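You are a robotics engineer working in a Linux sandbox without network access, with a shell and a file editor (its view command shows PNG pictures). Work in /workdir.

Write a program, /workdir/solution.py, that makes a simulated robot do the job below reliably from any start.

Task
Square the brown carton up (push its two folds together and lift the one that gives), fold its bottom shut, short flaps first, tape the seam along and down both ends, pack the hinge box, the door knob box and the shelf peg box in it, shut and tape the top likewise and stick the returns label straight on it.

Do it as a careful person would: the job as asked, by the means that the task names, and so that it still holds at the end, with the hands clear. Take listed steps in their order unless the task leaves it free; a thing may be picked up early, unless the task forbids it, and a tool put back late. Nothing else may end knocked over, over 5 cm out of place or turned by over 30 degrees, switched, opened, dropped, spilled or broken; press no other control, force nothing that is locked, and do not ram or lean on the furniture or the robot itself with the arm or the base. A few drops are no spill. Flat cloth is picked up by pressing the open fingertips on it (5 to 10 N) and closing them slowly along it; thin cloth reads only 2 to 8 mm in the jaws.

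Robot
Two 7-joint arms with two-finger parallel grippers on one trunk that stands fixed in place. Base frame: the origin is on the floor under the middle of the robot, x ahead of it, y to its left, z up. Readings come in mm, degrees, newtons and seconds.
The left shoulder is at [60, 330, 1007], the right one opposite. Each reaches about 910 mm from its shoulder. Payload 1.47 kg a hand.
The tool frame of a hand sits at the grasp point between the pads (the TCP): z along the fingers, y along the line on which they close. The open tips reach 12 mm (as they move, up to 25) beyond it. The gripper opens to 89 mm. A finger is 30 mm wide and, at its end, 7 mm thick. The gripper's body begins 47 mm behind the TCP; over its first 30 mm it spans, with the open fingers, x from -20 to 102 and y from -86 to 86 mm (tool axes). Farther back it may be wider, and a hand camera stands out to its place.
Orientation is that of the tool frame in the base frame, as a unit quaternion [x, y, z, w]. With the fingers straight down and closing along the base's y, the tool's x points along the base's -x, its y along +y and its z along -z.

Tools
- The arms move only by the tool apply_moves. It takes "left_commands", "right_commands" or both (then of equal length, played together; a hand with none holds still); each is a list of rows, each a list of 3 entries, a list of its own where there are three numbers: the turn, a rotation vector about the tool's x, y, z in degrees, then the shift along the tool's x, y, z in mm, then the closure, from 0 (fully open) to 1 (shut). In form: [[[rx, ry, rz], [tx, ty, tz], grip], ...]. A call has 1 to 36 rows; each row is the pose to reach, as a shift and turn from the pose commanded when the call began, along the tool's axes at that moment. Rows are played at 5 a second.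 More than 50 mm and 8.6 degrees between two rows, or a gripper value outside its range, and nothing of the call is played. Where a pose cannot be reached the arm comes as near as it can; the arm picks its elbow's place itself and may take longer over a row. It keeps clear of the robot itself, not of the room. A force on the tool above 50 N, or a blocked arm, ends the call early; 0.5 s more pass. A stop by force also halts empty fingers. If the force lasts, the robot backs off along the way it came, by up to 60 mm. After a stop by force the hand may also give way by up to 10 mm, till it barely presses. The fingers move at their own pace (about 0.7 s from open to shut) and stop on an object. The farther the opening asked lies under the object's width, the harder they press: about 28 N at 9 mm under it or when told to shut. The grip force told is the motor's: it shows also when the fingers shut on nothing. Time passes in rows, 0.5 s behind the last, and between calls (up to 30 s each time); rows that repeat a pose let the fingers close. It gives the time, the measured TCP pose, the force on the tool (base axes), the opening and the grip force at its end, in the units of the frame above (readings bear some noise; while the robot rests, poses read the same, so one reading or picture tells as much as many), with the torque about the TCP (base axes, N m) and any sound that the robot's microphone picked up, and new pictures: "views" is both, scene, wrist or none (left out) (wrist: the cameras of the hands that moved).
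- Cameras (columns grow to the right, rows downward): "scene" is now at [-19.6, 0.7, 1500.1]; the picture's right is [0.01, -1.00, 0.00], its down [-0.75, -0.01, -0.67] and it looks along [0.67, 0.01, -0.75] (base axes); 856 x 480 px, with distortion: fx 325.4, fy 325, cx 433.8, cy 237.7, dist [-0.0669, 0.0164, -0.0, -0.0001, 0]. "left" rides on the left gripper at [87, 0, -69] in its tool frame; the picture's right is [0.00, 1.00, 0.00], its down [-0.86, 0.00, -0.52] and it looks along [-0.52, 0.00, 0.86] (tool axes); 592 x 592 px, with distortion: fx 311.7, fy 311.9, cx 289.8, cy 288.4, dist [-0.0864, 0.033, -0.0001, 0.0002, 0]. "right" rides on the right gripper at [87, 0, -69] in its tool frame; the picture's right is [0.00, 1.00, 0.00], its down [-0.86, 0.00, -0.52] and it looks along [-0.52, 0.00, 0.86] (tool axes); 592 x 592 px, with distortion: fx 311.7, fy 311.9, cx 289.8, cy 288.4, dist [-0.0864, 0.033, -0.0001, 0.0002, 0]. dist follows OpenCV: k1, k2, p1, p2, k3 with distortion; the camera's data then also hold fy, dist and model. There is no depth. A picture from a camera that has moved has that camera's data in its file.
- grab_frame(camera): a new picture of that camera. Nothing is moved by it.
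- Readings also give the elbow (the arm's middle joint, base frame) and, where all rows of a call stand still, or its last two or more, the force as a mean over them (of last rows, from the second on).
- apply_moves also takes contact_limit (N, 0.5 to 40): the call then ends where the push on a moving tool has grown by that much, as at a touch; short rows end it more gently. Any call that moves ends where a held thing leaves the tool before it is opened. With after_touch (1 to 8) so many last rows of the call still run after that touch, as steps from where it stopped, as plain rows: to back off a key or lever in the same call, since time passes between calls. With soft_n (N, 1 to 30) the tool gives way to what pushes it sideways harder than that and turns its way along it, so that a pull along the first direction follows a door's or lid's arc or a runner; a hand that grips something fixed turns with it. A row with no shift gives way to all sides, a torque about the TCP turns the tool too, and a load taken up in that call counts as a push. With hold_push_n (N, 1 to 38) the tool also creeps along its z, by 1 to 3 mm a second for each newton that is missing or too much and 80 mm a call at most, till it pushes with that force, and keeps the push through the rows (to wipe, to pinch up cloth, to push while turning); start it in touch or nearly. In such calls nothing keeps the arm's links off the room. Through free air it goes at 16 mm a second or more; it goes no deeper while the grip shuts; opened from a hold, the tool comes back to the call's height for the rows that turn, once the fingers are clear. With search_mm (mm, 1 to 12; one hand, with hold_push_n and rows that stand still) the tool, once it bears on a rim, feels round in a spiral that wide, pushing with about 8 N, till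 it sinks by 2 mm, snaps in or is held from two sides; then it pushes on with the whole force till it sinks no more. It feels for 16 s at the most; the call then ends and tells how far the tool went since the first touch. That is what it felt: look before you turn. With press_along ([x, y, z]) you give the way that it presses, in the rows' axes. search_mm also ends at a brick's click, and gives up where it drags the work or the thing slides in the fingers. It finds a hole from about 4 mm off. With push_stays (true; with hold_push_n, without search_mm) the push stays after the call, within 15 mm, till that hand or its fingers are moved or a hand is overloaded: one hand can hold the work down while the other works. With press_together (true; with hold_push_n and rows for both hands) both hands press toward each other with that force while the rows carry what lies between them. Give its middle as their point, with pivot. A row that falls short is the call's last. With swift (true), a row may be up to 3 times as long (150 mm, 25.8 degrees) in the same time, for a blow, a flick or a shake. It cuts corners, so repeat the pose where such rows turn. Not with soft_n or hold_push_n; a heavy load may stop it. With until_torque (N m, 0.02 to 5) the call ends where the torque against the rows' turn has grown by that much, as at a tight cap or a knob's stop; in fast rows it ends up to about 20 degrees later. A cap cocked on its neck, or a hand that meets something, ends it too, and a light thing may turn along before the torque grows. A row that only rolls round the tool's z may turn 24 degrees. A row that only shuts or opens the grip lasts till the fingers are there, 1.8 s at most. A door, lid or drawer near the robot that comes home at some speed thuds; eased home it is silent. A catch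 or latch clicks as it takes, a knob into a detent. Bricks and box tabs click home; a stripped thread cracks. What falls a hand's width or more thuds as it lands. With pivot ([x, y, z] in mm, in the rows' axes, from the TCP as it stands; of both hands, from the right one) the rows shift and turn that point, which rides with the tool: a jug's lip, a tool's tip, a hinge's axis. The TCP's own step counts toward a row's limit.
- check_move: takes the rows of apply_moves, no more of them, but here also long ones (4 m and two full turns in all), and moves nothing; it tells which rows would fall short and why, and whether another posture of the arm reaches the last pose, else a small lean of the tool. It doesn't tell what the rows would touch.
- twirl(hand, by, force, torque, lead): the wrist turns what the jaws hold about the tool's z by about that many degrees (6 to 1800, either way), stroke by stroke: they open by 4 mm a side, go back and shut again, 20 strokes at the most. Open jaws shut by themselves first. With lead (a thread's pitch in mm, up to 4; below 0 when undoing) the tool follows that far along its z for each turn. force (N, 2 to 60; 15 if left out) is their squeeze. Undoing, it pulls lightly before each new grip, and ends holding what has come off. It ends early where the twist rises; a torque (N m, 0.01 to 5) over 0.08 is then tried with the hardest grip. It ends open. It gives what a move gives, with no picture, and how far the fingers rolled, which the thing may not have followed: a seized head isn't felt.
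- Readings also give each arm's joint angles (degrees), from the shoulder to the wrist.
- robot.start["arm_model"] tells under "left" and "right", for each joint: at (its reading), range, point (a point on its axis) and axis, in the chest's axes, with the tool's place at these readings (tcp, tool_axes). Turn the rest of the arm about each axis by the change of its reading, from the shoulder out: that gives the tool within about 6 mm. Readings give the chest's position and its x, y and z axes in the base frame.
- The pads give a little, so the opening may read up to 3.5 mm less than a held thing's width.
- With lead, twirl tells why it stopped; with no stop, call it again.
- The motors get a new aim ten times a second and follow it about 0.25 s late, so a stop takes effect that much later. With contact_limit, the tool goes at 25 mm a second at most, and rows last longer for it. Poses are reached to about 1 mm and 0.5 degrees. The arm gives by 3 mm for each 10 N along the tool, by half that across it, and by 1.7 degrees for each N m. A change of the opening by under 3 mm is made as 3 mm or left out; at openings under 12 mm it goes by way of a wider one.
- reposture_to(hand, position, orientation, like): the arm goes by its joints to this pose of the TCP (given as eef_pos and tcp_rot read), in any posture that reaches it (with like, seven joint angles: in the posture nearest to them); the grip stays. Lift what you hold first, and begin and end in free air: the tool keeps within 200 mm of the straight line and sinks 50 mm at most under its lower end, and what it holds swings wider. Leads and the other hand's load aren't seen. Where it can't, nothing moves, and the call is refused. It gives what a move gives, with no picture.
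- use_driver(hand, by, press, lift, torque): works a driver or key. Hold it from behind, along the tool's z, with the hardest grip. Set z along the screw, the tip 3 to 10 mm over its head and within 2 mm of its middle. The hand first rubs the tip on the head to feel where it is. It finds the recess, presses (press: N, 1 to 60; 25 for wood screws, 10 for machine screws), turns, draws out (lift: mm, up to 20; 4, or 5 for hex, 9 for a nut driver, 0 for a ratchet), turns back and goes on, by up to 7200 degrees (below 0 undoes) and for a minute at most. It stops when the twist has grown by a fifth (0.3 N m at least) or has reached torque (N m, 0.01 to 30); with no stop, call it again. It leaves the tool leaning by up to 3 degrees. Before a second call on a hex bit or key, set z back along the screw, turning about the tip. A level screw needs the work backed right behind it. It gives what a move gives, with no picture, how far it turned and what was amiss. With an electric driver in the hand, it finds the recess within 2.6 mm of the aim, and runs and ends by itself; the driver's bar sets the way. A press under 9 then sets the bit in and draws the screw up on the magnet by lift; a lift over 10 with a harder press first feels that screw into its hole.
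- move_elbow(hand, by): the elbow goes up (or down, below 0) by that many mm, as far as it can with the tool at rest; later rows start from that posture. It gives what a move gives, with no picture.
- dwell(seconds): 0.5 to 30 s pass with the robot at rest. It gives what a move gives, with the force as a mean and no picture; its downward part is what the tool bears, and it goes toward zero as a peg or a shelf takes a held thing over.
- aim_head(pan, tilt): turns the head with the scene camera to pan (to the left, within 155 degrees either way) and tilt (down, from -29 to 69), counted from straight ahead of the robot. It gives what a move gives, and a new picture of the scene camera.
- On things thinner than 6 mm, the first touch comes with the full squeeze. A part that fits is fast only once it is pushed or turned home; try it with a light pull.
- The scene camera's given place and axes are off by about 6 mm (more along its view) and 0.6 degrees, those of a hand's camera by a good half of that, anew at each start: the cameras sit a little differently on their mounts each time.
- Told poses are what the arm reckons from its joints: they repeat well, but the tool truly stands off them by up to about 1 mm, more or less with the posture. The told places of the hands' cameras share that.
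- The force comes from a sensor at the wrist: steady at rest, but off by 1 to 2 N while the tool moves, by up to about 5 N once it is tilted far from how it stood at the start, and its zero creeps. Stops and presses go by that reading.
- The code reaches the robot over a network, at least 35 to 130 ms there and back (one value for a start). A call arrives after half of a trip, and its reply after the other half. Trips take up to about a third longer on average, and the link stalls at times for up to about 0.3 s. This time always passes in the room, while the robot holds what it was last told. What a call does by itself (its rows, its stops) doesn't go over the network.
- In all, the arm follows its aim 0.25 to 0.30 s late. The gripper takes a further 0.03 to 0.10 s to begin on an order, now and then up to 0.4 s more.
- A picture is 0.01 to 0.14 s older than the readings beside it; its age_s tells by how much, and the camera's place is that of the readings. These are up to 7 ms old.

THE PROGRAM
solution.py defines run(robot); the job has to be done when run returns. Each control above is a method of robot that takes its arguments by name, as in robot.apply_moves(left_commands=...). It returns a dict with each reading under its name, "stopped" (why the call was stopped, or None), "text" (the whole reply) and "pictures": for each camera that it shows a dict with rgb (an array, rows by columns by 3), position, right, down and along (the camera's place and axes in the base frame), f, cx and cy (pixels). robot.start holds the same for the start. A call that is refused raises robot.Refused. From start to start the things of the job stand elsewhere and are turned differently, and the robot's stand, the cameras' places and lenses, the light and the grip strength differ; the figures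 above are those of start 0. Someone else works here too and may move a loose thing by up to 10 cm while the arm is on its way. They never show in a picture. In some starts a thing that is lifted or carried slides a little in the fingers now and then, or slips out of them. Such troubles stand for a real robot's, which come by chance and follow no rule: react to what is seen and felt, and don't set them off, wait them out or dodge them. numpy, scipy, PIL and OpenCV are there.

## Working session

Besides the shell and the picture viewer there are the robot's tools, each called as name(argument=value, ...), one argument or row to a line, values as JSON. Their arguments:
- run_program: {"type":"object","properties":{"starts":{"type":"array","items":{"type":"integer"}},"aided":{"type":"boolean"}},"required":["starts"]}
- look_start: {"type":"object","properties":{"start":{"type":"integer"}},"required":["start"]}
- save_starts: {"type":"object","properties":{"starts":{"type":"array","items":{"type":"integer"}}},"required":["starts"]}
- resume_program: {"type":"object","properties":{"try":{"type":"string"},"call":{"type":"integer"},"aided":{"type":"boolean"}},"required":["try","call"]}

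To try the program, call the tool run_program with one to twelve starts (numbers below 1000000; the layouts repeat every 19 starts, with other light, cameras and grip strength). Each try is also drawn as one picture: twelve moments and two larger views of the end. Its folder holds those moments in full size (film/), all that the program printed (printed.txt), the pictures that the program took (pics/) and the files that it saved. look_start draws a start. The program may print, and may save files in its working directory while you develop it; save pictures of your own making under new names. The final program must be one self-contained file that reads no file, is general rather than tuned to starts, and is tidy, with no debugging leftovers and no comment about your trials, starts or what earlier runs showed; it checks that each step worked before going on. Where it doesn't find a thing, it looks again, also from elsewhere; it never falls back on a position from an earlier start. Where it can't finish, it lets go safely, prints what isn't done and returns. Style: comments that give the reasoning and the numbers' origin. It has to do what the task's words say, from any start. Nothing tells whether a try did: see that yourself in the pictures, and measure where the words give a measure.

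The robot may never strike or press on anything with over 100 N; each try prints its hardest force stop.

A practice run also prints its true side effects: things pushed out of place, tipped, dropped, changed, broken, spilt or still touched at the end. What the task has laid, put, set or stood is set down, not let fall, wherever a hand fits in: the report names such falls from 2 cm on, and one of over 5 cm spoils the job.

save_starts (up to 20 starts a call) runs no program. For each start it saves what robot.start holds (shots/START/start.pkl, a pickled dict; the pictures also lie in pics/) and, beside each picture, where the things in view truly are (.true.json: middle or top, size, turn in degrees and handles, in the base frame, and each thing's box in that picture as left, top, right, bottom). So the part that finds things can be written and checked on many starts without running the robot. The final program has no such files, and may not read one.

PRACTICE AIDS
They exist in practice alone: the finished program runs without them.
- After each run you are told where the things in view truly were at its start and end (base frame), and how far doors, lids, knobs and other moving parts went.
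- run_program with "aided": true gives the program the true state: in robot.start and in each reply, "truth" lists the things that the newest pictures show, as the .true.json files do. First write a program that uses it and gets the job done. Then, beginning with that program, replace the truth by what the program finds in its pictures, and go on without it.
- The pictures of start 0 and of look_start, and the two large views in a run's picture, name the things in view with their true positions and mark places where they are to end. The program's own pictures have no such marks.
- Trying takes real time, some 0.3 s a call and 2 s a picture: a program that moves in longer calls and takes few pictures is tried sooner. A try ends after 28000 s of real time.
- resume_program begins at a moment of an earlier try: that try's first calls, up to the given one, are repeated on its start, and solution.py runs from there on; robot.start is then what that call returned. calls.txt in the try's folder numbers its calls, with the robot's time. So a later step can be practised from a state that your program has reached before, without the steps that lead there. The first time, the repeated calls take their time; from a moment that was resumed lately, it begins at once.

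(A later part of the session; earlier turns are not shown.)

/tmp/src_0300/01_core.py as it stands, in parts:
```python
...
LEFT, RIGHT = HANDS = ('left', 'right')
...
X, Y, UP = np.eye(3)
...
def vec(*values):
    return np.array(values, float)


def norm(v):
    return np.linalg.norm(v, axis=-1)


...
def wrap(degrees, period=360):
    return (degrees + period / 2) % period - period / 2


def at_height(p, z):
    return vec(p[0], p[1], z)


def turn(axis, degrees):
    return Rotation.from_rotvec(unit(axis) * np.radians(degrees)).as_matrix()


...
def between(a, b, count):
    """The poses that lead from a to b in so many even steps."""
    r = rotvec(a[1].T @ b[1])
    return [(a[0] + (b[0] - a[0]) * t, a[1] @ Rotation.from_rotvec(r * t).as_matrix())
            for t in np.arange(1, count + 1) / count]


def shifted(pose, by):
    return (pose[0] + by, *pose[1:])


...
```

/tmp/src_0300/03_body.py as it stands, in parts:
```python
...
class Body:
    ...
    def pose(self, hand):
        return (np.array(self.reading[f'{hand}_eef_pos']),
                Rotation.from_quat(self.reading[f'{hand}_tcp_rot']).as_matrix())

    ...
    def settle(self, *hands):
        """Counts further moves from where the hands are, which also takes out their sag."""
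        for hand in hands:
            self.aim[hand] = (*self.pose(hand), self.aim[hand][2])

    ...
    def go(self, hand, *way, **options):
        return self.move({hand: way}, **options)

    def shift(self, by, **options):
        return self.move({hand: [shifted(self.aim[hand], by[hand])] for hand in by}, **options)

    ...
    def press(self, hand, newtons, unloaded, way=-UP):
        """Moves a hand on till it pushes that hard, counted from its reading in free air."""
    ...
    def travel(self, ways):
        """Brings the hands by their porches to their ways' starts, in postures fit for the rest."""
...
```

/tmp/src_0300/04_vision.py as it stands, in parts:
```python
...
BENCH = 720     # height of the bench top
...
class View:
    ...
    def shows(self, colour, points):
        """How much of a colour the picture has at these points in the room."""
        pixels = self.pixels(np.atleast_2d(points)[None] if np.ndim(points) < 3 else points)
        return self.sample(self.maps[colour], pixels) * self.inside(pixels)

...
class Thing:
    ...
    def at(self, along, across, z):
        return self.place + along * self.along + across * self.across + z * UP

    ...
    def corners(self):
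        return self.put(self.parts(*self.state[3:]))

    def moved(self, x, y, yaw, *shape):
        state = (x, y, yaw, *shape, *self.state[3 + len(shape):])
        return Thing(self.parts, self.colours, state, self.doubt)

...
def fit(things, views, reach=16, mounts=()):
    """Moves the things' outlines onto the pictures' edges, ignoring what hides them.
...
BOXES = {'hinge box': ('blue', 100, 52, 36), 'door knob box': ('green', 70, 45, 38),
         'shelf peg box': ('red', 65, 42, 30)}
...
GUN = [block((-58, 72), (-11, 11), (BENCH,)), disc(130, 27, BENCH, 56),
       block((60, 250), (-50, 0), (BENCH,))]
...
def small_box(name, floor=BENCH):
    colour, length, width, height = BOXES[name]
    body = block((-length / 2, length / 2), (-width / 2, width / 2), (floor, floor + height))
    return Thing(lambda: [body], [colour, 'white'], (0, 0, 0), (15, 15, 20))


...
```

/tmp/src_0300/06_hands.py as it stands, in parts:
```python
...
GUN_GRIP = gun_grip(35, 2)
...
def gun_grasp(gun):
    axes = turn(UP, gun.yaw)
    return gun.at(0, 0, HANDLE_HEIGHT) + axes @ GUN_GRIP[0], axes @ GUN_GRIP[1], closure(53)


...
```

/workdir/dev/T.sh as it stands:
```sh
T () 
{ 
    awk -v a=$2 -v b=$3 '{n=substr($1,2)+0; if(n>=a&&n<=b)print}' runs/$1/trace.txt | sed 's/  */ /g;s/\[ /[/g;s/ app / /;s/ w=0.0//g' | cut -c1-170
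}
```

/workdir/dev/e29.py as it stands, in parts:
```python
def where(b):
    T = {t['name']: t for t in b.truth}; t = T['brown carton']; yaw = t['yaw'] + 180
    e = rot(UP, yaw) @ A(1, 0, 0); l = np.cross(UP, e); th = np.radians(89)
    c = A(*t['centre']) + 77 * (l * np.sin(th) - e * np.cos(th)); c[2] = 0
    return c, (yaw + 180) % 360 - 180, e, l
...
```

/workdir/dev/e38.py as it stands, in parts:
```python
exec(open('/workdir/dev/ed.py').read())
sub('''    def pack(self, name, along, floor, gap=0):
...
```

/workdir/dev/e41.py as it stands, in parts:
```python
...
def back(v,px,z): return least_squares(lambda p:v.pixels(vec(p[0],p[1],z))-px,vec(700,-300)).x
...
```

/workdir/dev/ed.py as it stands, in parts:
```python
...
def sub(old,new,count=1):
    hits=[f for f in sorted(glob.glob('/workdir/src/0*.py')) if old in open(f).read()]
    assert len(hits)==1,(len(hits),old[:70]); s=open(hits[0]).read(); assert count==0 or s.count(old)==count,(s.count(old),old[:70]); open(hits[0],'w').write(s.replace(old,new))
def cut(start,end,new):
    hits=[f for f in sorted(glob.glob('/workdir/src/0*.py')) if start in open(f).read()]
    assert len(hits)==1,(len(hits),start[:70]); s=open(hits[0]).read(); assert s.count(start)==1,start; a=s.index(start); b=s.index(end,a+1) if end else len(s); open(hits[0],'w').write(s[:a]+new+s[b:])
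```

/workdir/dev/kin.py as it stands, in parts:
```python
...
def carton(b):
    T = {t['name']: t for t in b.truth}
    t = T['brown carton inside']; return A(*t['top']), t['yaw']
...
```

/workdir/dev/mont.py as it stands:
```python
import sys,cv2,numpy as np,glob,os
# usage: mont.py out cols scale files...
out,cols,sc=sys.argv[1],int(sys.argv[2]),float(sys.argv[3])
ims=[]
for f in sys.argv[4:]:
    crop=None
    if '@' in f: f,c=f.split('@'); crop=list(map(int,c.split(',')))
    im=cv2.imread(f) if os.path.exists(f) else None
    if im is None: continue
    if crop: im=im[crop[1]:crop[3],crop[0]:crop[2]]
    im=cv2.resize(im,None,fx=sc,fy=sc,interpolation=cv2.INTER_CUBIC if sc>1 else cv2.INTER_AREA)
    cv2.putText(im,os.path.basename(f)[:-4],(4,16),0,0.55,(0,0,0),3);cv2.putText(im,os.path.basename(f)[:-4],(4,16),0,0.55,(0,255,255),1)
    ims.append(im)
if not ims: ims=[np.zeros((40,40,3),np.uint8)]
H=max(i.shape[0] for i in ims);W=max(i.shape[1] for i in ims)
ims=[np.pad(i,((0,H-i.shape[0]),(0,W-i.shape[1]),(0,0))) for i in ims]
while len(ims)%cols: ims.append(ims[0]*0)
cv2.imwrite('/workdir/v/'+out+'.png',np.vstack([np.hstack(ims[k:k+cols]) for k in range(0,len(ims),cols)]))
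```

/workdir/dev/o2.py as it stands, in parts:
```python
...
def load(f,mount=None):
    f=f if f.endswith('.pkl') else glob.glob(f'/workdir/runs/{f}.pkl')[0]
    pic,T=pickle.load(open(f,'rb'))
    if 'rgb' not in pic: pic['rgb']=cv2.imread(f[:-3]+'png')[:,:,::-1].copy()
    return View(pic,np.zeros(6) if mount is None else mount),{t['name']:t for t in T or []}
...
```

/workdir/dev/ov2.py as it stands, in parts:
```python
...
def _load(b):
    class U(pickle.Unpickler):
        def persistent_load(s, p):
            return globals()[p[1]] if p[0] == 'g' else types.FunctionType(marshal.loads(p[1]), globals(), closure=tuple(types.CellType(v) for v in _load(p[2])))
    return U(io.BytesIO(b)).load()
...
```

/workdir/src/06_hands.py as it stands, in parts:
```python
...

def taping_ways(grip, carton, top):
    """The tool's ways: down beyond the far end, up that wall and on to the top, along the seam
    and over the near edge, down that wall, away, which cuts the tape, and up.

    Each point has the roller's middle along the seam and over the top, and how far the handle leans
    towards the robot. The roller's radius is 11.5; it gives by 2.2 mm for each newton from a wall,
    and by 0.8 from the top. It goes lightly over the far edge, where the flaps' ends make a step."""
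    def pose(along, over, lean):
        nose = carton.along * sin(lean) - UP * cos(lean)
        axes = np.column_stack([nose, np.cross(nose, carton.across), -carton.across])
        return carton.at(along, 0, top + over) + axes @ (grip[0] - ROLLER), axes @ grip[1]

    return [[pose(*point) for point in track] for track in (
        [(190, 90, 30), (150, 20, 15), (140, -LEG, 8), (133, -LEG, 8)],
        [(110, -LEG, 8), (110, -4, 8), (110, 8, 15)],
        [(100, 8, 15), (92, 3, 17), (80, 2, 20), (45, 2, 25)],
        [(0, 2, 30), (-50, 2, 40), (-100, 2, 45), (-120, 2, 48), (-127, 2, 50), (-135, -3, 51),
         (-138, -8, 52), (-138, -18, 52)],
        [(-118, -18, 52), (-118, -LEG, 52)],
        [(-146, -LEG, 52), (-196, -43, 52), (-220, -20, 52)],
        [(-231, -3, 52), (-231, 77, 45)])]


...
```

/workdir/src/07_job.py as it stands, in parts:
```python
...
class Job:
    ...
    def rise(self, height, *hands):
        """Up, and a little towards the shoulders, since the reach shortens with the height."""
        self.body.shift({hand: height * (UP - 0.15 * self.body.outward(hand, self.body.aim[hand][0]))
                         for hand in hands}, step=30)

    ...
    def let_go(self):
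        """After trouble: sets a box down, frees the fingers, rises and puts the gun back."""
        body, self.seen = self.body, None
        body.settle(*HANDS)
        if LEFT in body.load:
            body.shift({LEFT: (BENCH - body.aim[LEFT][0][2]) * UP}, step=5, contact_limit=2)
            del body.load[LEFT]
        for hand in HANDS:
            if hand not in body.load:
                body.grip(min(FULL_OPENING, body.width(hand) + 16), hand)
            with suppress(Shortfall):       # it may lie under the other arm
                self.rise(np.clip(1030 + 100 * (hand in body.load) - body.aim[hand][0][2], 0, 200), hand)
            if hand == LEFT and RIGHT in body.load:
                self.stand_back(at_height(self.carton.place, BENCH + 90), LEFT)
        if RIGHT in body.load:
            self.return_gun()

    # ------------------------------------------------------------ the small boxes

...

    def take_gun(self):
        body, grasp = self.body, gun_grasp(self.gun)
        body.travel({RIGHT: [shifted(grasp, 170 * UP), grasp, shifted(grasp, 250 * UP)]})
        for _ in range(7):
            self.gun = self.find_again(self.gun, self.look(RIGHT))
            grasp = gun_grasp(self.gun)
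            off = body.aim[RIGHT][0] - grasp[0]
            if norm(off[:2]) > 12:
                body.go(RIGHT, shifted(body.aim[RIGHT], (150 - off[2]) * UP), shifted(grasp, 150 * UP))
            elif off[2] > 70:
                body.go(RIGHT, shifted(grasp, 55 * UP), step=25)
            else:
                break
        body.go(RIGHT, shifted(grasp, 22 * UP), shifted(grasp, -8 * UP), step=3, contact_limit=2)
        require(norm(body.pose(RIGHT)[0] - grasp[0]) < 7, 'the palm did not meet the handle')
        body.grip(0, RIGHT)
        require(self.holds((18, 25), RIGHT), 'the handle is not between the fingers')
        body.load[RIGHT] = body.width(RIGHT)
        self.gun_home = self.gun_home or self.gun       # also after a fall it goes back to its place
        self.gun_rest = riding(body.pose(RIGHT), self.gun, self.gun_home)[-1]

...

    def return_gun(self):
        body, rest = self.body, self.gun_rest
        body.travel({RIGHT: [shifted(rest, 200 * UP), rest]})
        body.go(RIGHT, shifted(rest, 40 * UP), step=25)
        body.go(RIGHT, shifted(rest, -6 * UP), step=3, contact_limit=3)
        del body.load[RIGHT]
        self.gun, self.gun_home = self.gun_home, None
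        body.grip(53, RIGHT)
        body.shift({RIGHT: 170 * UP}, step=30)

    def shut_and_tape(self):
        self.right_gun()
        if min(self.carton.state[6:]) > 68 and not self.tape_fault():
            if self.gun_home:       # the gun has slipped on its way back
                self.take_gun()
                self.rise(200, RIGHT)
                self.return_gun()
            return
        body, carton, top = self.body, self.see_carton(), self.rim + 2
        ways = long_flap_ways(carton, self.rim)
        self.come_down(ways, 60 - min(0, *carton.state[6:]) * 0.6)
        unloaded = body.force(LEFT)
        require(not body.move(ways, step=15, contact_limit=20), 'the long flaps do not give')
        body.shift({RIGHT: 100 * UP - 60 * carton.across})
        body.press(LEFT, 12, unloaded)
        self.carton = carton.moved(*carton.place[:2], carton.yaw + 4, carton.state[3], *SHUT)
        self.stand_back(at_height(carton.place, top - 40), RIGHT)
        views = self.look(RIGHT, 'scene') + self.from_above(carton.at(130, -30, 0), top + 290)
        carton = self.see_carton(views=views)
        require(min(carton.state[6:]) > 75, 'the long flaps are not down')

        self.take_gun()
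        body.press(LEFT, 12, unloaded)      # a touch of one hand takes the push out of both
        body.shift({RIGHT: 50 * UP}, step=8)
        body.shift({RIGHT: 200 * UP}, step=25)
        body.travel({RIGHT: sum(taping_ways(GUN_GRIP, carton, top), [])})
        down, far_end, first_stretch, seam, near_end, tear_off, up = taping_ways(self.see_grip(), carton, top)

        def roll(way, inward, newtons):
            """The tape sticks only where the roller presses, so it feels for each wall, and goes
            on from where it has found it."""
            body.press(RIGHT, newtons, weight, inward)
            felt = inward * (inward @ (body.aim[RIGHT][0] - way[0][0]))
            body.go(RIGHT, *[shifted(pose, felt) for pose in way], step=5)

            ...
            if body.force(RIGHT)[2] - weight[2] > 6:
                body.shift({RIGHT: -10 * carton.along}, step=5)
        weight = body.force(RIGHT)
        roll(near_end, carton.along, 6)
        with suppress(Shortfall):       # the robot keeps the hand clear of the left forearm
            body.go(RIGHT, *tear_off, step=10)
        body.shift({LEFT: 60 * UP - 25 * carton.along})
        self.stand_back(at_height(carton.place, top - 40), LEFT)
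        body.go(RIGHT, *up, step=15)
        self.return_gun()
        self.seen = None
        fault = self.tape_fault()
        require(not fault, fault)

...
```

View /workdir/v/a.png

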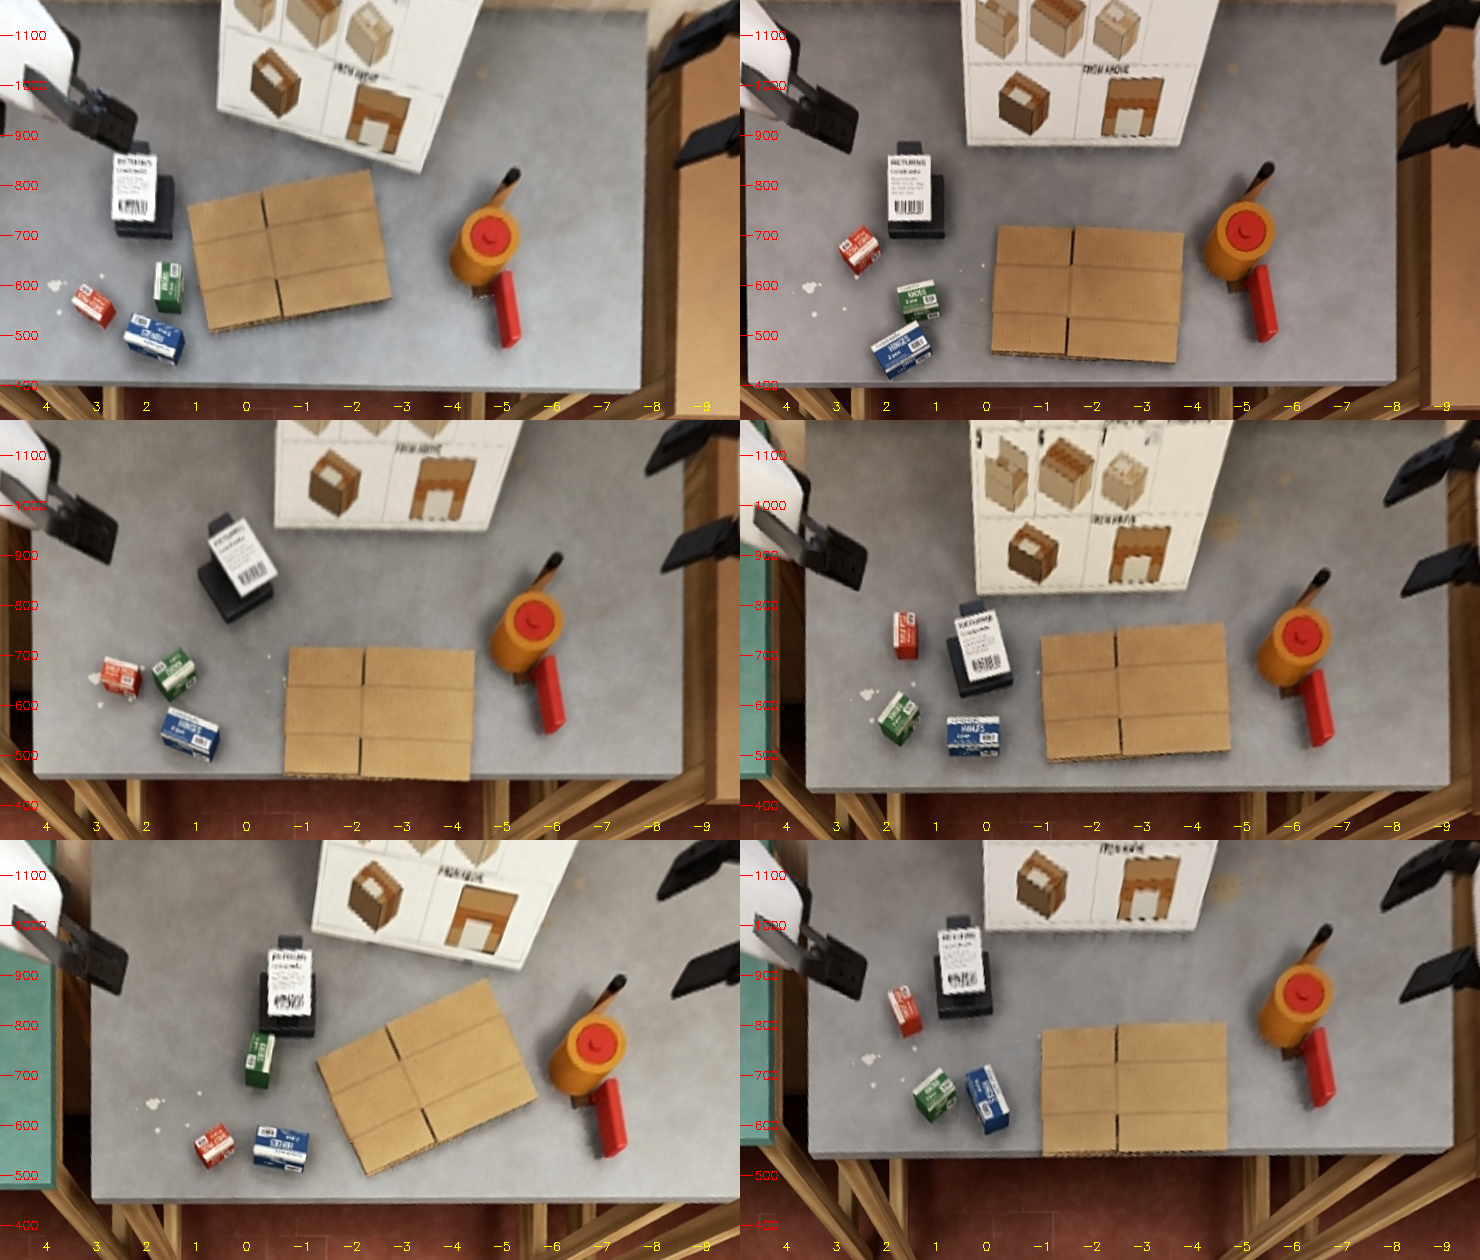

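```bash
cd /workdir && python3 - <<'P'
exec(open('/workdir/dev/ed.py').read())
sub('''def taping_ways(grip, carton, top):''','''def carrying(start, goal, carton):
    """The tool's way with the gun, low over the bench and the carton, so that a fall does little harm.
    As the gun turns, its nose is kept from swinging out to the leaflet at the back of the bench."""
    def outline(place, R):
        hull = np.vstack([at_height(point, z) for point in np.vstack(GUN) for z in (-29, 29)])
        return place + (hull - GUN_GRIP[0]) @ GUN_GRIP[1] @ R.T

    top, way = carton.corners()[0][:, 2].max(), []
    limits = np.linspace(*[outline(*pose[:2])[:, 0].max() for pose in (start, goal)], 13)
    for (place, R), limit in zip([start[:2], *between(start, goal, 12)], limits):
        place = place - X * max(0, outline(place, R)[:, 0].max() - limit)
        points = outline(place, R)
        over = (np.abs((points - carton.place) @ turn(UP, carton.yaw))[:, :2] < (165, 135)).all(1)
        way.append((place + UP * max(0, *(np.where(over, top + 35, BENCH + 60) - points[:, 2])), R))
    return way


def taping_ways(grip, carton, top):''')
sub("[(190, 90, 30), (150, 20, 15),","[(185, 50, 28), (150, 20, 15),")
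sub("[(-231, -3, 52), (-231, 77, 45)])]","[(-231, -3, 52), (-231, 60, 47)])]")
sub('''    def take_gun(self):
        body, grasp = self.body, gun_grasp(self.gun)
        body.travel({RIGHT: [shifted(grasp, 170 * UP), grasp, shifted(grasp, 250 * UP)]})
''','''    def take_gun(self, work):
        """Takes it in a posture that serves for the work too, and for the ways there and back."""
        body, grasp = self.body, gun_grasp(self.gun)
        body.travel({RIGHT: [shifted(grasp, 170 * UP), grasp, *carrying(grasp, work[0], self.carton)[::2],
                             *work, *carrying(work[-1], grasp, self.carton)[::2]]})
''')
cut('''    def return_gun(self):''','''        body.go(RIGHT, shifted(rest, 40 * UP), step=25)''','''    def carry_gun(self, goal):
        lift, *way = carrying(self.body.aim[RIGHT], goal, self.carton)
        self.body.go(RIGHT, lift, step=8)
        self.body.go(RIGHT, *way, step=25, swing=6)

    def return_gun(self):
        body, rest = self.body, self.gun_rest
        self.carry_gun(rest)
''')
sub('''                self.take_gun()
                self.rise(200, RIGHT)
''','''                self.take_gun([shifted(gun_grasp(self.gun_home), 60 * UP)])
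''')
sub('''        self.take_gun()
        body.press(LEFT, 12, unloaded)      # a touch of one hand takes the push out of both
        body.shift({RIGHT: 50 * UP}, step=8)
        body.shift({RIGHT: 200 * UP}, step=25)
        body.travel({RIGHT: sum(taping_ways(GUN_GRIP, carton, top), [])})
''','''        work = sum(taping_ways(GUN_GRIP, carton, top), [])
        self.take_gun(work)
        body.press(LEFT, 12, unloaded)      # a touch of one hand takes the push out of both
        self.carry_gun(work[0])
        body.settle(RIGHT)
''')
P
grep -n "def return_gun" -A14 src/07_job.py; cat dev/ed.py; time dev/M 2
```

```text
578:    def return_gun(self):
579-        body, rest = self.body, self.gun_rest
580-        self.carry_gun(rest)
581-        body.go(RIGHT, shifted(rest, 40 * UP), step=25)
582-        body.go(RIGHT, shifted(rest, -6 * UP), step=3, contact_limit=3)
583-        del body.load[RIGHT]
584-        self.gun, self.gun_home = self.gun_home, None
585-        body.grip(53, RIGHT)
586-        body.shift({RIGHT: 170 * UP}, step=30)
587-
588-    def shut_and_tape(self):
589-        self.right_gun()
590-        if min(self.carton.state[6:]) > 68 and not self.tape_fault():
591-            if self.gun_home:       # the gun has slipped on its way back
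592-                self.take_gun([shifted(gun_grasp(self.gun_home), 60 * UP)])
import glob
def sub(old,new,count=1):
    hits=[f for f in sorted(glob.glob('/workdir/src/0*.py')) if old in open(f).read()]
    assert len(hits)==1,(len(hits),old[:70]); s=open(hits[0]).read(); assert count==0 or s.count(old)==count,(s.count(old),old[:70]); open(hits[0],'w').write(s.replace(old,new))
def cut(start,end,new):
    hits=[f for f in sorted(glob.glob('/workdir/src/0*.py')) if start in open(f).read()]
    assert len(hits)==1,(len(hits),start[:70]); s=open(hits[0]).read(); assert s.count(start)==1,start; a=s.index(start); b=s.index(end,a+1) if end else len(s); open(hits[0],'w').write(s[:a]+new+s[b:])
0 shutting and taping the top l 2.8 lim@shut_and_tape+9 p=[472 150 1130] q=[25 -17 -2 112 2 70 -174] plan 2.9 hops 8
0 shutting and taping the top r 2.7 lim@carry_gun+3 p=[443 -273 925] q=[40 -29 -36 178 5 -25 40] plan 2.8 hops 2
0 sticking the label on l 2.4 sing@stick_label+35 p=[521 -151 858] q=[44 37 19 100 86 -24 12] plan 2.8 hops 0
1 squaring the carton up l 4.4 low@square_up+36 p=[653 -171 735] q=[9 92 64 43 -22 48 -167] plan 3.8 hops 4
 drag red [669. 206. -176.] [657. 254. -176.]
1 shutting and taping the top r 2.7 lim@carry_gun+3 p=[444 -271 925] q=[41 -29 -37 178 5 -25 40] plan 2.8 hops 2
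2 shutting and taping the top l 2.8 lim@shut_and_tape+9 p=[472 150 1130] q=[25 -17 -2 112 2 70 -174] plan 2.9 hops 8
2 shutting and taping the top r 2.1 lim@carry_gun+3 p=[428 -215 971] q=[26 -37 1 177 27 -14 50] plan 2.1 hops 1
3 squaring the carton up l 2.2 low@square_up+36 p=[657 -207 735] q=[14 88 54 46 -13 35 -160] plan 1.7 hops 2
3 shutting and taping the bott l 2.1 lim@shut_and_tape+9 p=[629 -58 981] q=[34 32 0 75 2 58 -171] plan 2.3 hops 8
 drag green [711. 107. -20.] [699. 131. -20.]
3 shutting and taping the top l 6.8 in@shut_and_tape+11 p=[581 -115 858] q=[-101 -54 123 83 54 55 169] plan 9.0 hops 2
3 shutting and taping the top r 2.6 sing@shut_and_tape+43 p=[554 -109 1015] q=[23 -7 10 141 51 -10 92] plan 2.7 hops 2
4 shutting and taping the top l 2.8 lim@shut_and_tape+9 p=[472 150 1130] q=[25 -17 -2 112 2 70 -174] plan 2.9 hops 8
4 shutting and taping the top r 2.6 lim@carry_gun+3 p=[418 -223 960] q=[24 -39 0 179 24 -13 46] plan 2.7 hops 1
5 shutting and taping the top r 2.1 lim@carry_gun+3 p=[424 -204 986] q=[23 -40 6 176 28 -12 62] plan 2.3 hops 2
5 sticking the label on l 3.3 sing@stick_label+36 p=[510 -143 866] q=[58 30 -21 107 -94 -4 14] plan 2.1 hops 4
6 shutting and taping the top r 3.2 sing@carry_gun+3 p=[393 -184 981] q=[23 -40 27 168 96 -10 12] plan 2.7 hops 2
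 drag green [642. 78. -42.] [606. 102. -42.]
7 shutting and taping the top l 2.8 lim@shut_and_tape+9 p=[472 150 1130] q=[25 -17 -2 112 2 70 -174] plan 2.9 hops 8
7 shutting and taping the top r 2.7 lim@carry_gun+3 p=[444 -271 925] q=[41 -29 -37 178 5 -25 41] plan 2.8 hops 2
8 shutting and taping the bott r 2.5 lim@carry_gun+3 p=[421 -293 1031] q=[6 -58 3 179 9 1 63] plan 2.6 hops 2
8 folding the top's short flap l 3.4 lim@fold_short_flaps+5 p=[514 -203 799] q=[46 48 4 78 0 42 -175] plan 4.3 hops 0
8 shutting and taping the top l 5.5 in@shut_and_tape+11 p=[519 -206 846] q=[-97 -58 126 76 57 58 158] plan 7.2 hops 2
8 shutting and taping the top r 63.8 miss@carry_gun+3 p=[421 -293 957] q=[22 -37 -5 181 27 -27 50] plan 62.8 hops 2
9 shutting and taping the top l 2.7 lim@shut_and_tape+9 p=[472 150 1130] q=[25 -17 -2 112 2 70 -173] plan 2.8 hops 8
10 shutting and taping the bott r 3.1 in@shut_and_tape+50 p=[330 44 1032] q=[-18 -84 77 137 35 43 165] plan 3.2 hops 2
10 shutting and taping the top r 28.5 miss@carry_gun+3 p=[433 -290 941] q=[25 -26 -13 181 15 -36 55] plan 33.9 hops 2
11 shutting and taping the bott r 2.7 lim@carry_gun+3 p=[401 -248 1011] q=[18 -61 -13 180 -13 8 74] plan 2.3 hops 2
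11 shutting and taping the top r 2.5 sing@carry_gun+3 p=[391 -221 964] q=[14 -46 28 170 110 -1 -6] plan 3.0 hops 2
 drag blue [647. 110. -74.] [611. 110. -74.]
12 shutting and taping the top l 2.8 lim@shut_and_tape+9 p=[472 150 1130] q=[25 -17 -2 112 2 70 -174] plan 2.9 hops 8
12 shutting and taping the top r 2.1 lim@carry_gun+3 p=[428 -215 971] q=[26 -37 1 177 27 -14 50] plan 2.1 hops 1
12 sticking the label on l 3.0 in@stick_label+35 p=[518 -149 858] q=[72 34 -31 117 -28 -12 -45] plan 2.8 hops 2
13 shutting and taping the bott l 2.1 lim@shut_and_tape+9 p=[613 -105 981] q=[37 36 0 69 2 60 -170] plan 2.3 hops 8
13 shutting and taping the bott r 2.0 lim@carry_gun+3 p=[431 -311 996] q=[18 -51 -30 176 -20 1 56] plan 2.1 hops 2
13 shutting and taping the top r 3.1 sing@carry_gun+3 p=[399 -204 989] q=[18 -43 29 168 98 -8 16] plan 3.4 hops 2
14 folding the bottom's short f l 2.5 lim@fold_short_flaps+3 p=[450 150 1130] q=[31 -8 -6 99 -1 89 -173] plan 3.3 hops 1
14 shutting and taping the bott l 2.5 lim@shut_and_tape+11 p=[490 -137 920] q=[172 -53 -103 94 -59 63 -140] plan 3.9 hops 8
14 shutting and taping the bott r 2.9 in@shut_and_tape+50 p=[310 77 1032] q=[-18 -85 77 133 37 43 164] plan 3.0 hops 2
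14 folding the top's short flap l 2.5 lim@fold_short_flaps+3 p=[450 150 1130] q=[31 -8 -6 99 -1 89 -173] plan 3.3 hops 1
14 shutting and taping the top l 2.6 lim@shut_and_tape+11 p=[490 -137 846] q=[173 -60 -107 97 -68 58 -136] plan 4.0 hops 8
14 shutting and taping the top r 4.3 lim@shut_and_tape+50 p=[310 77 958] q=[-17 -89 87 136 44 39 168] plan 4.5 hops 2
 drag blue [534. 31. -88.] [510. 67. -88.]
15 shutting and taping the bott r 2.7 in@shut_and_tape+50 p=[330 32 1032] q=[-17 -85 76 139 36 42 164] plan 2.8 hops 2
15 shutting and taping the top r 10.5 miss@carry_gun+3 p=[437 -282 934] q=[22 -21 -10 181 11 -39 58] plan 17.6 hops 2
16 shutting and taping the bott l 2.3 lim@shut_and_tape+9 p=[472 150 1130] q=[29 -17 -5 112 1 70 -172] plan 2.6 hops 8
16 shutting and taping the top l 6.4 in@shut_and_tape+11 p=[549 -135 858] q=[-94 -55 118 86 59 57 165] plan 8.7 hops 2
16 shutting and taping the top r 2.0 lim@carry_gun+3 p=[432 -206 984] q=[18 -37 9 176 19 -15 72] plan 2.2 hops 2
17 shutting and taping the top l 2.8 lim@shut_and_tape+9 p=[472 150 1130] q=[25 -17 -2 112 2 70 -174] plan 2.9 hops 8
17 shutting and taping the top r 3.0 sing@carry_gun+3 p=[399 -199 976] q=[16 -42 29 169 98 -4 4] plan 2.6 hops 2
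18 shutting and taping the top l 2.8 lim@shut_and_tape+9 p=[472 150 1130] q=[25 -17 -2 112 2 70 -174] plan 2.9 hops 8
18 shutting and taping the top r 3.0 lim@carry_gun+3 p=[433 -278 929] q=[36 -35 -30 179 16 -20 26] plan 2.8 hops 2
18 sticking the label on l 3.0 in@stick_label+35 p=[521 -151 858] q=[71 34 -29 117 -20 -12 -52] plan 2.8 hops 0
real	2m15.773s
user	4m17.094s
sys	0m2.355s
```

```bash
cd /workdir && python3 - <<'P'
exec(open('/workdir/dev/ed.py').read())
sub("[(-231, -3, 52), (-231, 60, 47)])]","[(-231, -3, 52), (-231, 62, 47), (90, 62, 28)])]")
sub("down that wall, away, which cuts the tape, and up.","down that wall, away, which cuts the tape, and back over the top.")
sub("near_end, tear_off, up = taping_ways","near_end, tear_off, back = taping_ways")
sub("body.go(RIGHT, *up, step=15)","body.go(RIGHT, *back, step=20)")
P
time dev/M 2 | grep " r "
```

```text
0 shutting and taping the top r 2.0 in@shut_and_tape+50 p=[359 6 933] q=[-21 -52 100 155 66 -12 131] plan 1.8 hops 2
1 shutting and taping the top r 2.1 in@shut_and_tape+50 p=[359 6 933] q=[-21 -52 100 155 66 -12 130] plan 1.8 hops 2
3 shutting and taping the top r 3.8 in@shut_and_tape+50 p=[368 26 935] q=[-26 -55 103 148 77 -9 120] plan 3.9 hops 1
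5 shutting and taping the top r 2.0 in@shut_and_tape+50 p=[359 6 933] q=[-21 -52 100 155 66 -12 131] plan 1.8 hops 2
7 shutting and taping the top r 2.0 in@shut_and_tape+50 p=[359 6 933] q=[-21 -52 100 155 66 -12 131] plan 1.8 hops 2
8 shutting and taping the bott r 2.3 in@shut_and_tape+53 p=[348 29 1049] q=[-20 -82 74 138 35 41 161] plan 2.4 hops 2
8 shutting and taping the top r 3.6 in@shut_and_tape+50 p=[354 20 958] q=[-19 -87 88 143 47 34 163] plan 3.8 hops 2
10 shutting and taping the bott r 3.1 in@shut_and_tape+50 p=[330 44 1032] q=[-18 -84 77 137 35 43 165] plan 3.2 hops 2
10 shutting and taping the top r 4.5 in@shut_and_tape+50 p=[330 44 958] q=[-18 -89 87 140 44 39 168] plan 4.6 hops 2
13 shutting and taping the top r 2.4 in@shut_and_tape+50 p=[377 -19 934] q=[-23 -53 100 156 67 -11 130] plan 2.0 hops 2
14 shutting and taping the bott r 2.9 in@shut_and_tape+50 p=[310 77 1032] q=[-18 -85 77 133 37 43 164] plan 3.0 hops 2
14 shutting and taping the top r 4.3 lim@shut_and_tape+50 p=[310 77 958] q=[-17 -89 87 136 44 39 168] plan 4.5 hops 2
15 shutting and taping the bott r 2.7 in@shut_and_tape+50 p=[330 32 1032] q=[-17 -85 76 139 36 42 164] plan 2.8 hops 2
15 shutting and taping the top r 4.1 in@shut_and_tape+50 p=[330 32 958] q=[-16 -89 87 142 45 39 167] plan 4.2 hops 2
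18 shutting and taping the top r 2.1 in@shut_and_tape+50 p=[359 6 933] q=[-21 -52 100 155 67 -12 130] plan 1.8 hops 2
real	2m14.415s
user	4m12.664s
sys	0m2.226s
```

```bash
cd /workdir && python3 - <<'P'
exec(open('/workdir/dev/ed.py').read())
sub('''        if RIGHT in body.load:
            self.return_gun()
''','''        if RIGHT in body.load:
            body.travel({RIGHT: [shifted(self.gun_rest, 200 * UP), self.gun_rest]})
            self.return_gun()
''')
P
. dev/T.sh; T 079_start17 391 411 | cut -c1-150; T 079_start30 54 84 | cut -c1-150; cd runs/079_start17; ls | grep -E "^0(39|40|48|47|49).*png" | tr '\n' ' '; python3 ../../dev/mont.py a 4 0.8 0393_right.png 0409_right.png ../079_start30/0070_left.png ../079_start30/0076_left.png ../079_start40/0307_left.png ../079_start40/0314_left.png ../079_start40/0317_left.png ../079_start30/0372_left.png
```

```text
#391 t=757 |l [548.9 -120.3 828. ] F=[0.7 3.1 15.1] w=34.3 |r [513. -424.4 1107.3] F=[0.1 0. -0.6] w=88.9
#392 t=760 |l [548.9 -120.3 828. ] F=[0.6 2.7 15. ] w=34.3 |r [572.6 -531.6 901.7] F=[0. 0. -0.3] w=52.3
#394 t=762 |l [548.9 -120.4 828. ] F=[0.6 2.5 14.6] w=34.3 |r [580.2 -529.7 789.5] F=[0.1 -0.7 -0.4] w=52.6
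#396 t=768 |l [548.7 -120.5 831. ] F=[0.1 1.5 6.1] w=33.9 |r [578.1 -532.2 729.3] F=[0.1 -0.4 0.6] w=52.6 STOP
#397 t=769 |l [548.7 -120.5 831. ] F=[0. 1.7 6.3] w=33.9 |r [578.7 -533. 730.6] F=[1.2 -1.1 1.5] w=21.8
#398 t=770 |l [548.8 -120.8 828.5] F=[-0.1 3.1 9. ] w=33.9
#399 t=771 |l [548.8 -120.8 828.4] F=[-0.6 2.3 13.5] w=33.9
#400 t=772 |l [548.8 -120.9 828.3] F=[-1.3 3.8 15.2] w=34.3
#401 t=774 |l [548.8 -120.9 828.1] F=[-1.4 3.7 15. ] w=34.3 |r [577.7 -532.1 779. ] F=[-0.6 -0.3 -3.1] w=21.8
#402 t=776 |l [548.8 -120.9 828.1] F=[-1.4 3.9 15.1] w=34.3 |r [577.8 -531.7 979.2] F=[-0.2 -0.3 -4.4] w=21.8
#403 t=778 |l [548.9 -120.9 828.1] F=[-1.2 3.6 14.9] w=34.3 |r [534.9 -412.5 1181.6] F=[0.3 -0.2 -4.6] w=21.8
#404 t=780 rep |l [548.9 -120.9 828.1] F=[-1.2 3.8 15. ] w=34.3 |r [523.5 -408.8 1210.7] F=[-0.5 -0.6 -4.3] w=21.8
#405 t=781 rep |l [548.9 -120.9 828.1] F=[-1.3 3.9 15. ] w=34.3 |r [523. -404.9 1218.9] F=[0. -0.3 -4.5] w=21.8
#406 t=783 rep |l [548.9 -120.9 828.1] F=[-1.2 3.7 15. ] w=34.3 |r [532.6 -406.2 1209.5] F=[0.2 -0.3 -4.2] w=21.8
#407 t=784 rep |l [548.9 -120.9 828.1] F=[-1.5 4. 15. ] w=34.3 |r [546.6 -419.1 1183.3] F=[-0.2 -0.4 -4.4] w=21.8
#408 t=786 |l [548.9 -120.9 828.1] F=[-1.4 3.7 15. ] w=34.3 |r [712.9 -235.9 1093.1] F=[0.4 -0.1 -3.8] w=21.8
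#411 t=788 |l [547.7 -122.6 834.2] F=[-0.1 -0.1 6.4] w=50.3 |r [711.9 -236.9 1092.2] F=[0.1 -0.3 -4.4] w=21.8
#54 t=86 |l [587.9 146.6 737.5] F=[0. 0.1 0.3] w=52.8
#55 t=88 |l [591.9 147.9 772.7] F=[0. -0.2 0.1] w=52.8
#56 t=90 |l [575.8 152.6 882.1] F=[0.1 0. 0. ] w=52.8
#58 t=92 |l [447.9 151.9 1104.5] F=[0.1 -0.1 0. ] w=52.8
#59 t=94 rep |l [460.9 151.3 1102. ] F=[0.4 0. 0.3] w=52.8
#60 t=96 rep |l [471.7 150.6 1101.4] F=[0. 0.2 0.1] w=52.8
#61 t=98 rep |l [480.1 148.9 1103.4] F=[0. 0.1 0.2] w=52.8
#62 t=99 rep |l [488.8 148.1 1105.9] F=[0.3 -0.2 0. ] w=52.8
#63 t=103 |l [743.5 -75.5 902.4] F=[0.3 0.3 0.2] w=64.0
#65 t=106 |l [745.2 -75.4 784.5] F=[0.3 0.1 -0.1] w=64.0
#66 t=107 |l [745.2 -75.3 784.6] F=[0.2 0. 0.1] w=64.0
#68 t=109 |l [745. -75. 751.7] F=[0.2 0.2 0.3] w=64.0
#69 t=110 |l [745.5 -75. 729.3] F=[0.2 0.3 0.3] w=64.0
#71 t=112 |l [725.8 -63.9 874.6] F=[0.4 0.4 0.1] w=64.0
#72 t=116 |l [487.5 145.9 1102.4] F=[0.2 0.1 0.3] w=64.0
#73 t=118 rep |l [483.2 107.4 1139.6] F=[0.5 -0.1 0.2] w=64.0
#74 t=120 rep |l [536.9 143.1 1112.5] F=[0.4 0.2 0.4] w=64.0
#75 t=123 |l [844.1 -103.1 902.7] F=[0.8 0.4 -0.3] w=64.0
#77 t=124 |l [844. -103.4 902.3] F=[0.3 0.2 0.2] w=64.0
#78 t=127 |l [529.9 132.8 1113.7] F=[0.4 0.2 0.4] w=64.0
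#79 t=129 rep |l [505.6 133.2 1100.7] F=[0.4 0. 0.5] w=64.0
#80 t=131 rep |l [501.5 141.1 1092.2] F=[0.3 0.1 0.3] w=64.0
#81 t=132 rep |l [517. 147.1 1094.8] F=[0.2 0. 0.3] w=64.0
#82 t=134 rep |l [542.1 142.4 1114. ] F=[0.6 -0.2 0.3] w=64.0
#83 t=138 |l [594.9 -426.8 965.8] F=[1. 0.4 0.6] w=64.0
0390_right.png 0393_right.png 0395_right.png 0409_right.png 0471_right.png 0474_right.png 0476_right.png 0490_right.png 
```

View /workdir/v/a.png

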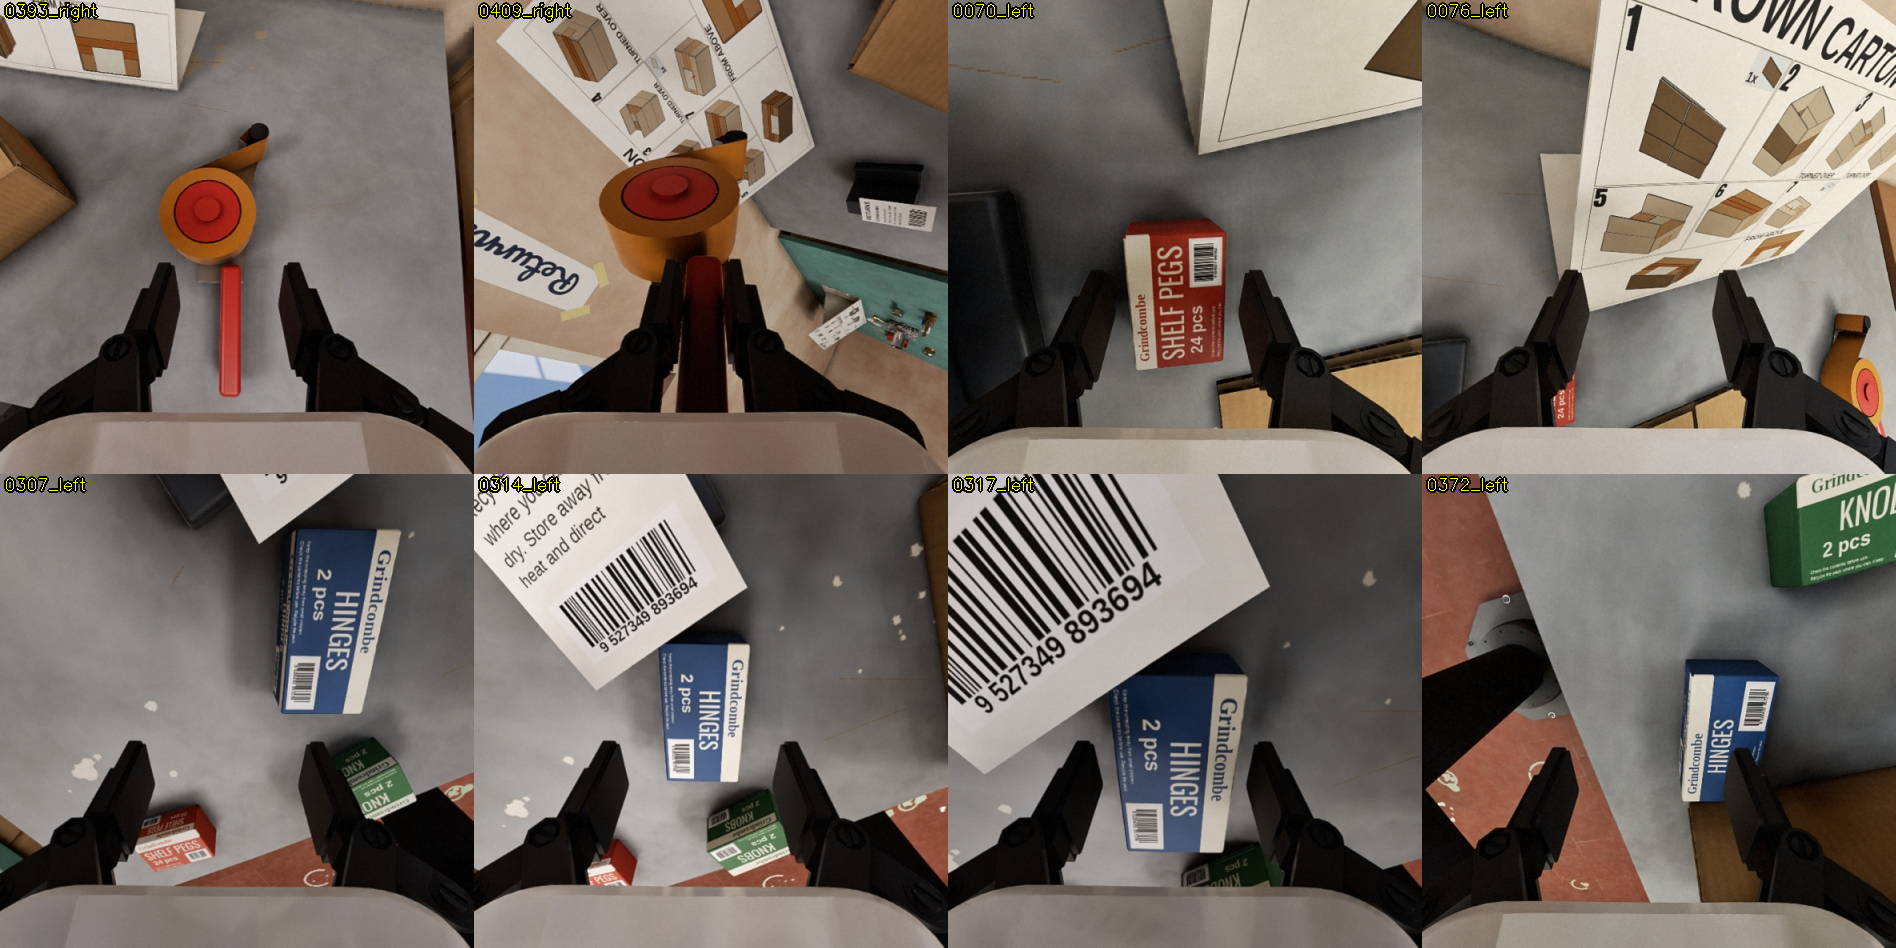

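```bash
cd /workdir && cat > dev/e42.py <<'P'
exec(open('/workdir/dev/o2.py').read())
import os
def cases():
    out=[]
    for d in sorted(glob.glob('/workdir/runs/07[469]_*')):
        fits=sorted(glob.glob(d+'/*_fit.pkl'))
        if not fits: continue
        M=_load(open(fits[0],'rb').read())[4]
        for f in sorted(glob.glob(d+'/*_left.pkl')):
            pic,T=pickle.load(open(f,'rb'))
            if pic['position'][2]>1050: continue
            ax=np.column_stack([pic[k] for k in ('right','down','along')]); R=ax@np.array([[0,1,0],[-.855,0,-.52],[-.52,0,.855]]); p=pic['position']-R@vec(87,0,-69)
            for t in T or []:
                if t['name'] in BOXES and norm((vec(*t['centre'])-p)[:2])<35 and t['centre'][2]<743.5 and p[2]>750: out.append((f,M['left'],t,p[2]))
    return out
if __name__=='__main__':
    C=cases(); pickle.dump(C,open('/tmp/boxcases.pkl','wb')); print(len(C))
P
python3 dev/e42.py; cat > dev/e43.py <<'P'
exec(open('/workdir/dev/o2.py').read())
C=pickle.load(open('/tmp/boxcases.pkl','rb')); rng=np.random.default_rng(0); R=[]
for f,m,t,z in C:
    v,T=load(f,m); b=small_box(t['name']).moved(*(vec(*t['centre'][:2])+rng.normal(0,2,2)),t['yaw']+rng.normal(0,2)); fit([b],[v],10)
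    e=b.place-at_height(t['centre'],0); _,l,w,h=BOXES[t['name']]
    fill=v.shows(b.colours[0],[b.at(s*l,u*w,BENCH+h) for s in np.linspace(-.45,.45,8) for u in np.linspace(-.45,.45,6)]).mean()
    R.append((b.match,abs(e@b.along),abs(e@b.across),abs(wrap(b.yaw-t['yaw'])),fill,z,t['tilt']))
R=np.array(R); np.set_printoptions(precision=2)
print(np.percentile(R,[1,5,25,50,95,99],axis=0))
for i in list(np.argsort(R[:,0])[:10])+list(np.argsort(-R[:,2])[:5]): print(C[i][0][14:],C[i][2]['name'],R[i])
P
OMP_NUM_THREADS=1 python3 dev/e43.py
```

```text
396
[[  0.32   0.01   0.04   0.01   0.25 753.31   0.  ]
 [  0.39   0.12   0.13   0.04   0.29 755.13   0.  ]
 [  0.48   0.51   0.47   0.16   0.38 762.75   0.  ]
 [  0.65   1.09   0.99   0.35   0.43 816.98   0.  ]
 [  0.98   2.79   2.31   1.31   0.57 933.18   0.  ]
 [  1.     3.52   2.64   2.54   0.61 933.87   0.  ]]
074_start16/0334_left.pkl door knob box [  0.26   2.23   2.58   3.06   0.39 760.7    0.  ]
079_start10/0378_left.pkl hinge box [  0.28   2.32   0.94   1.78   0.41 758.9    0.  ]
079_start40/0317_left.pkl hinge box [  0.29   0.74   1.     0.     0.39 759.07   0.  ]
074_start14/0338_left.pkl hinge box [  0.31   0.28   0.2    0.06   0.4  813.73   0.  ]
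074_start14/0289_left.pkl hinge box [  0.32   0.31   0.66   0.04   0.27 927.45   0.  ]
074_start13/0384_left.pkl shelf peg box [  0.33   0.1    1.4    1.19   0.52 924.43  90.  ]
074_start14/0297_left.pkl hinge box [  0.33   0.42   1.22   1.61   0.24 928.11   0.  ]
079_start40/0344_left.pkl hinge box [  0.35   1.1    0.79   0.09   0.46 812.42   0.  ]
079_start40/0347_left.pkl hinge box [  0.35   0.84   1.13   0.12   0.41 757.51   0.  ]
074_start13/0387_left.pkl shelf peg box [  0.36   0.81   2.3    0.83   0.58 811.13  90.  ]
074_start13/0022_left.pkl hinge box [  0.47   1.06   2.93   0.22   0.43 927.03   0.  ]
079_start27/0043_left.pkl shelf peg box [  0.9    0.48   2.69   0.06   0.49 754.47   0.  ]
076_start27/0043_left.pkl shelf peg box [  0.94   0.5    2.67   0.08   0.49 754.98   0.  ]
079_start27/0040_left.pkl shelf peg box [  1.     0.06   2.64   0.17   0.53 809.71   0.  ]
076_start30/0066_left.pkl shelf peg box [  1.     0.51   2.64   0.05   0.6  925.07   0.  ]
```

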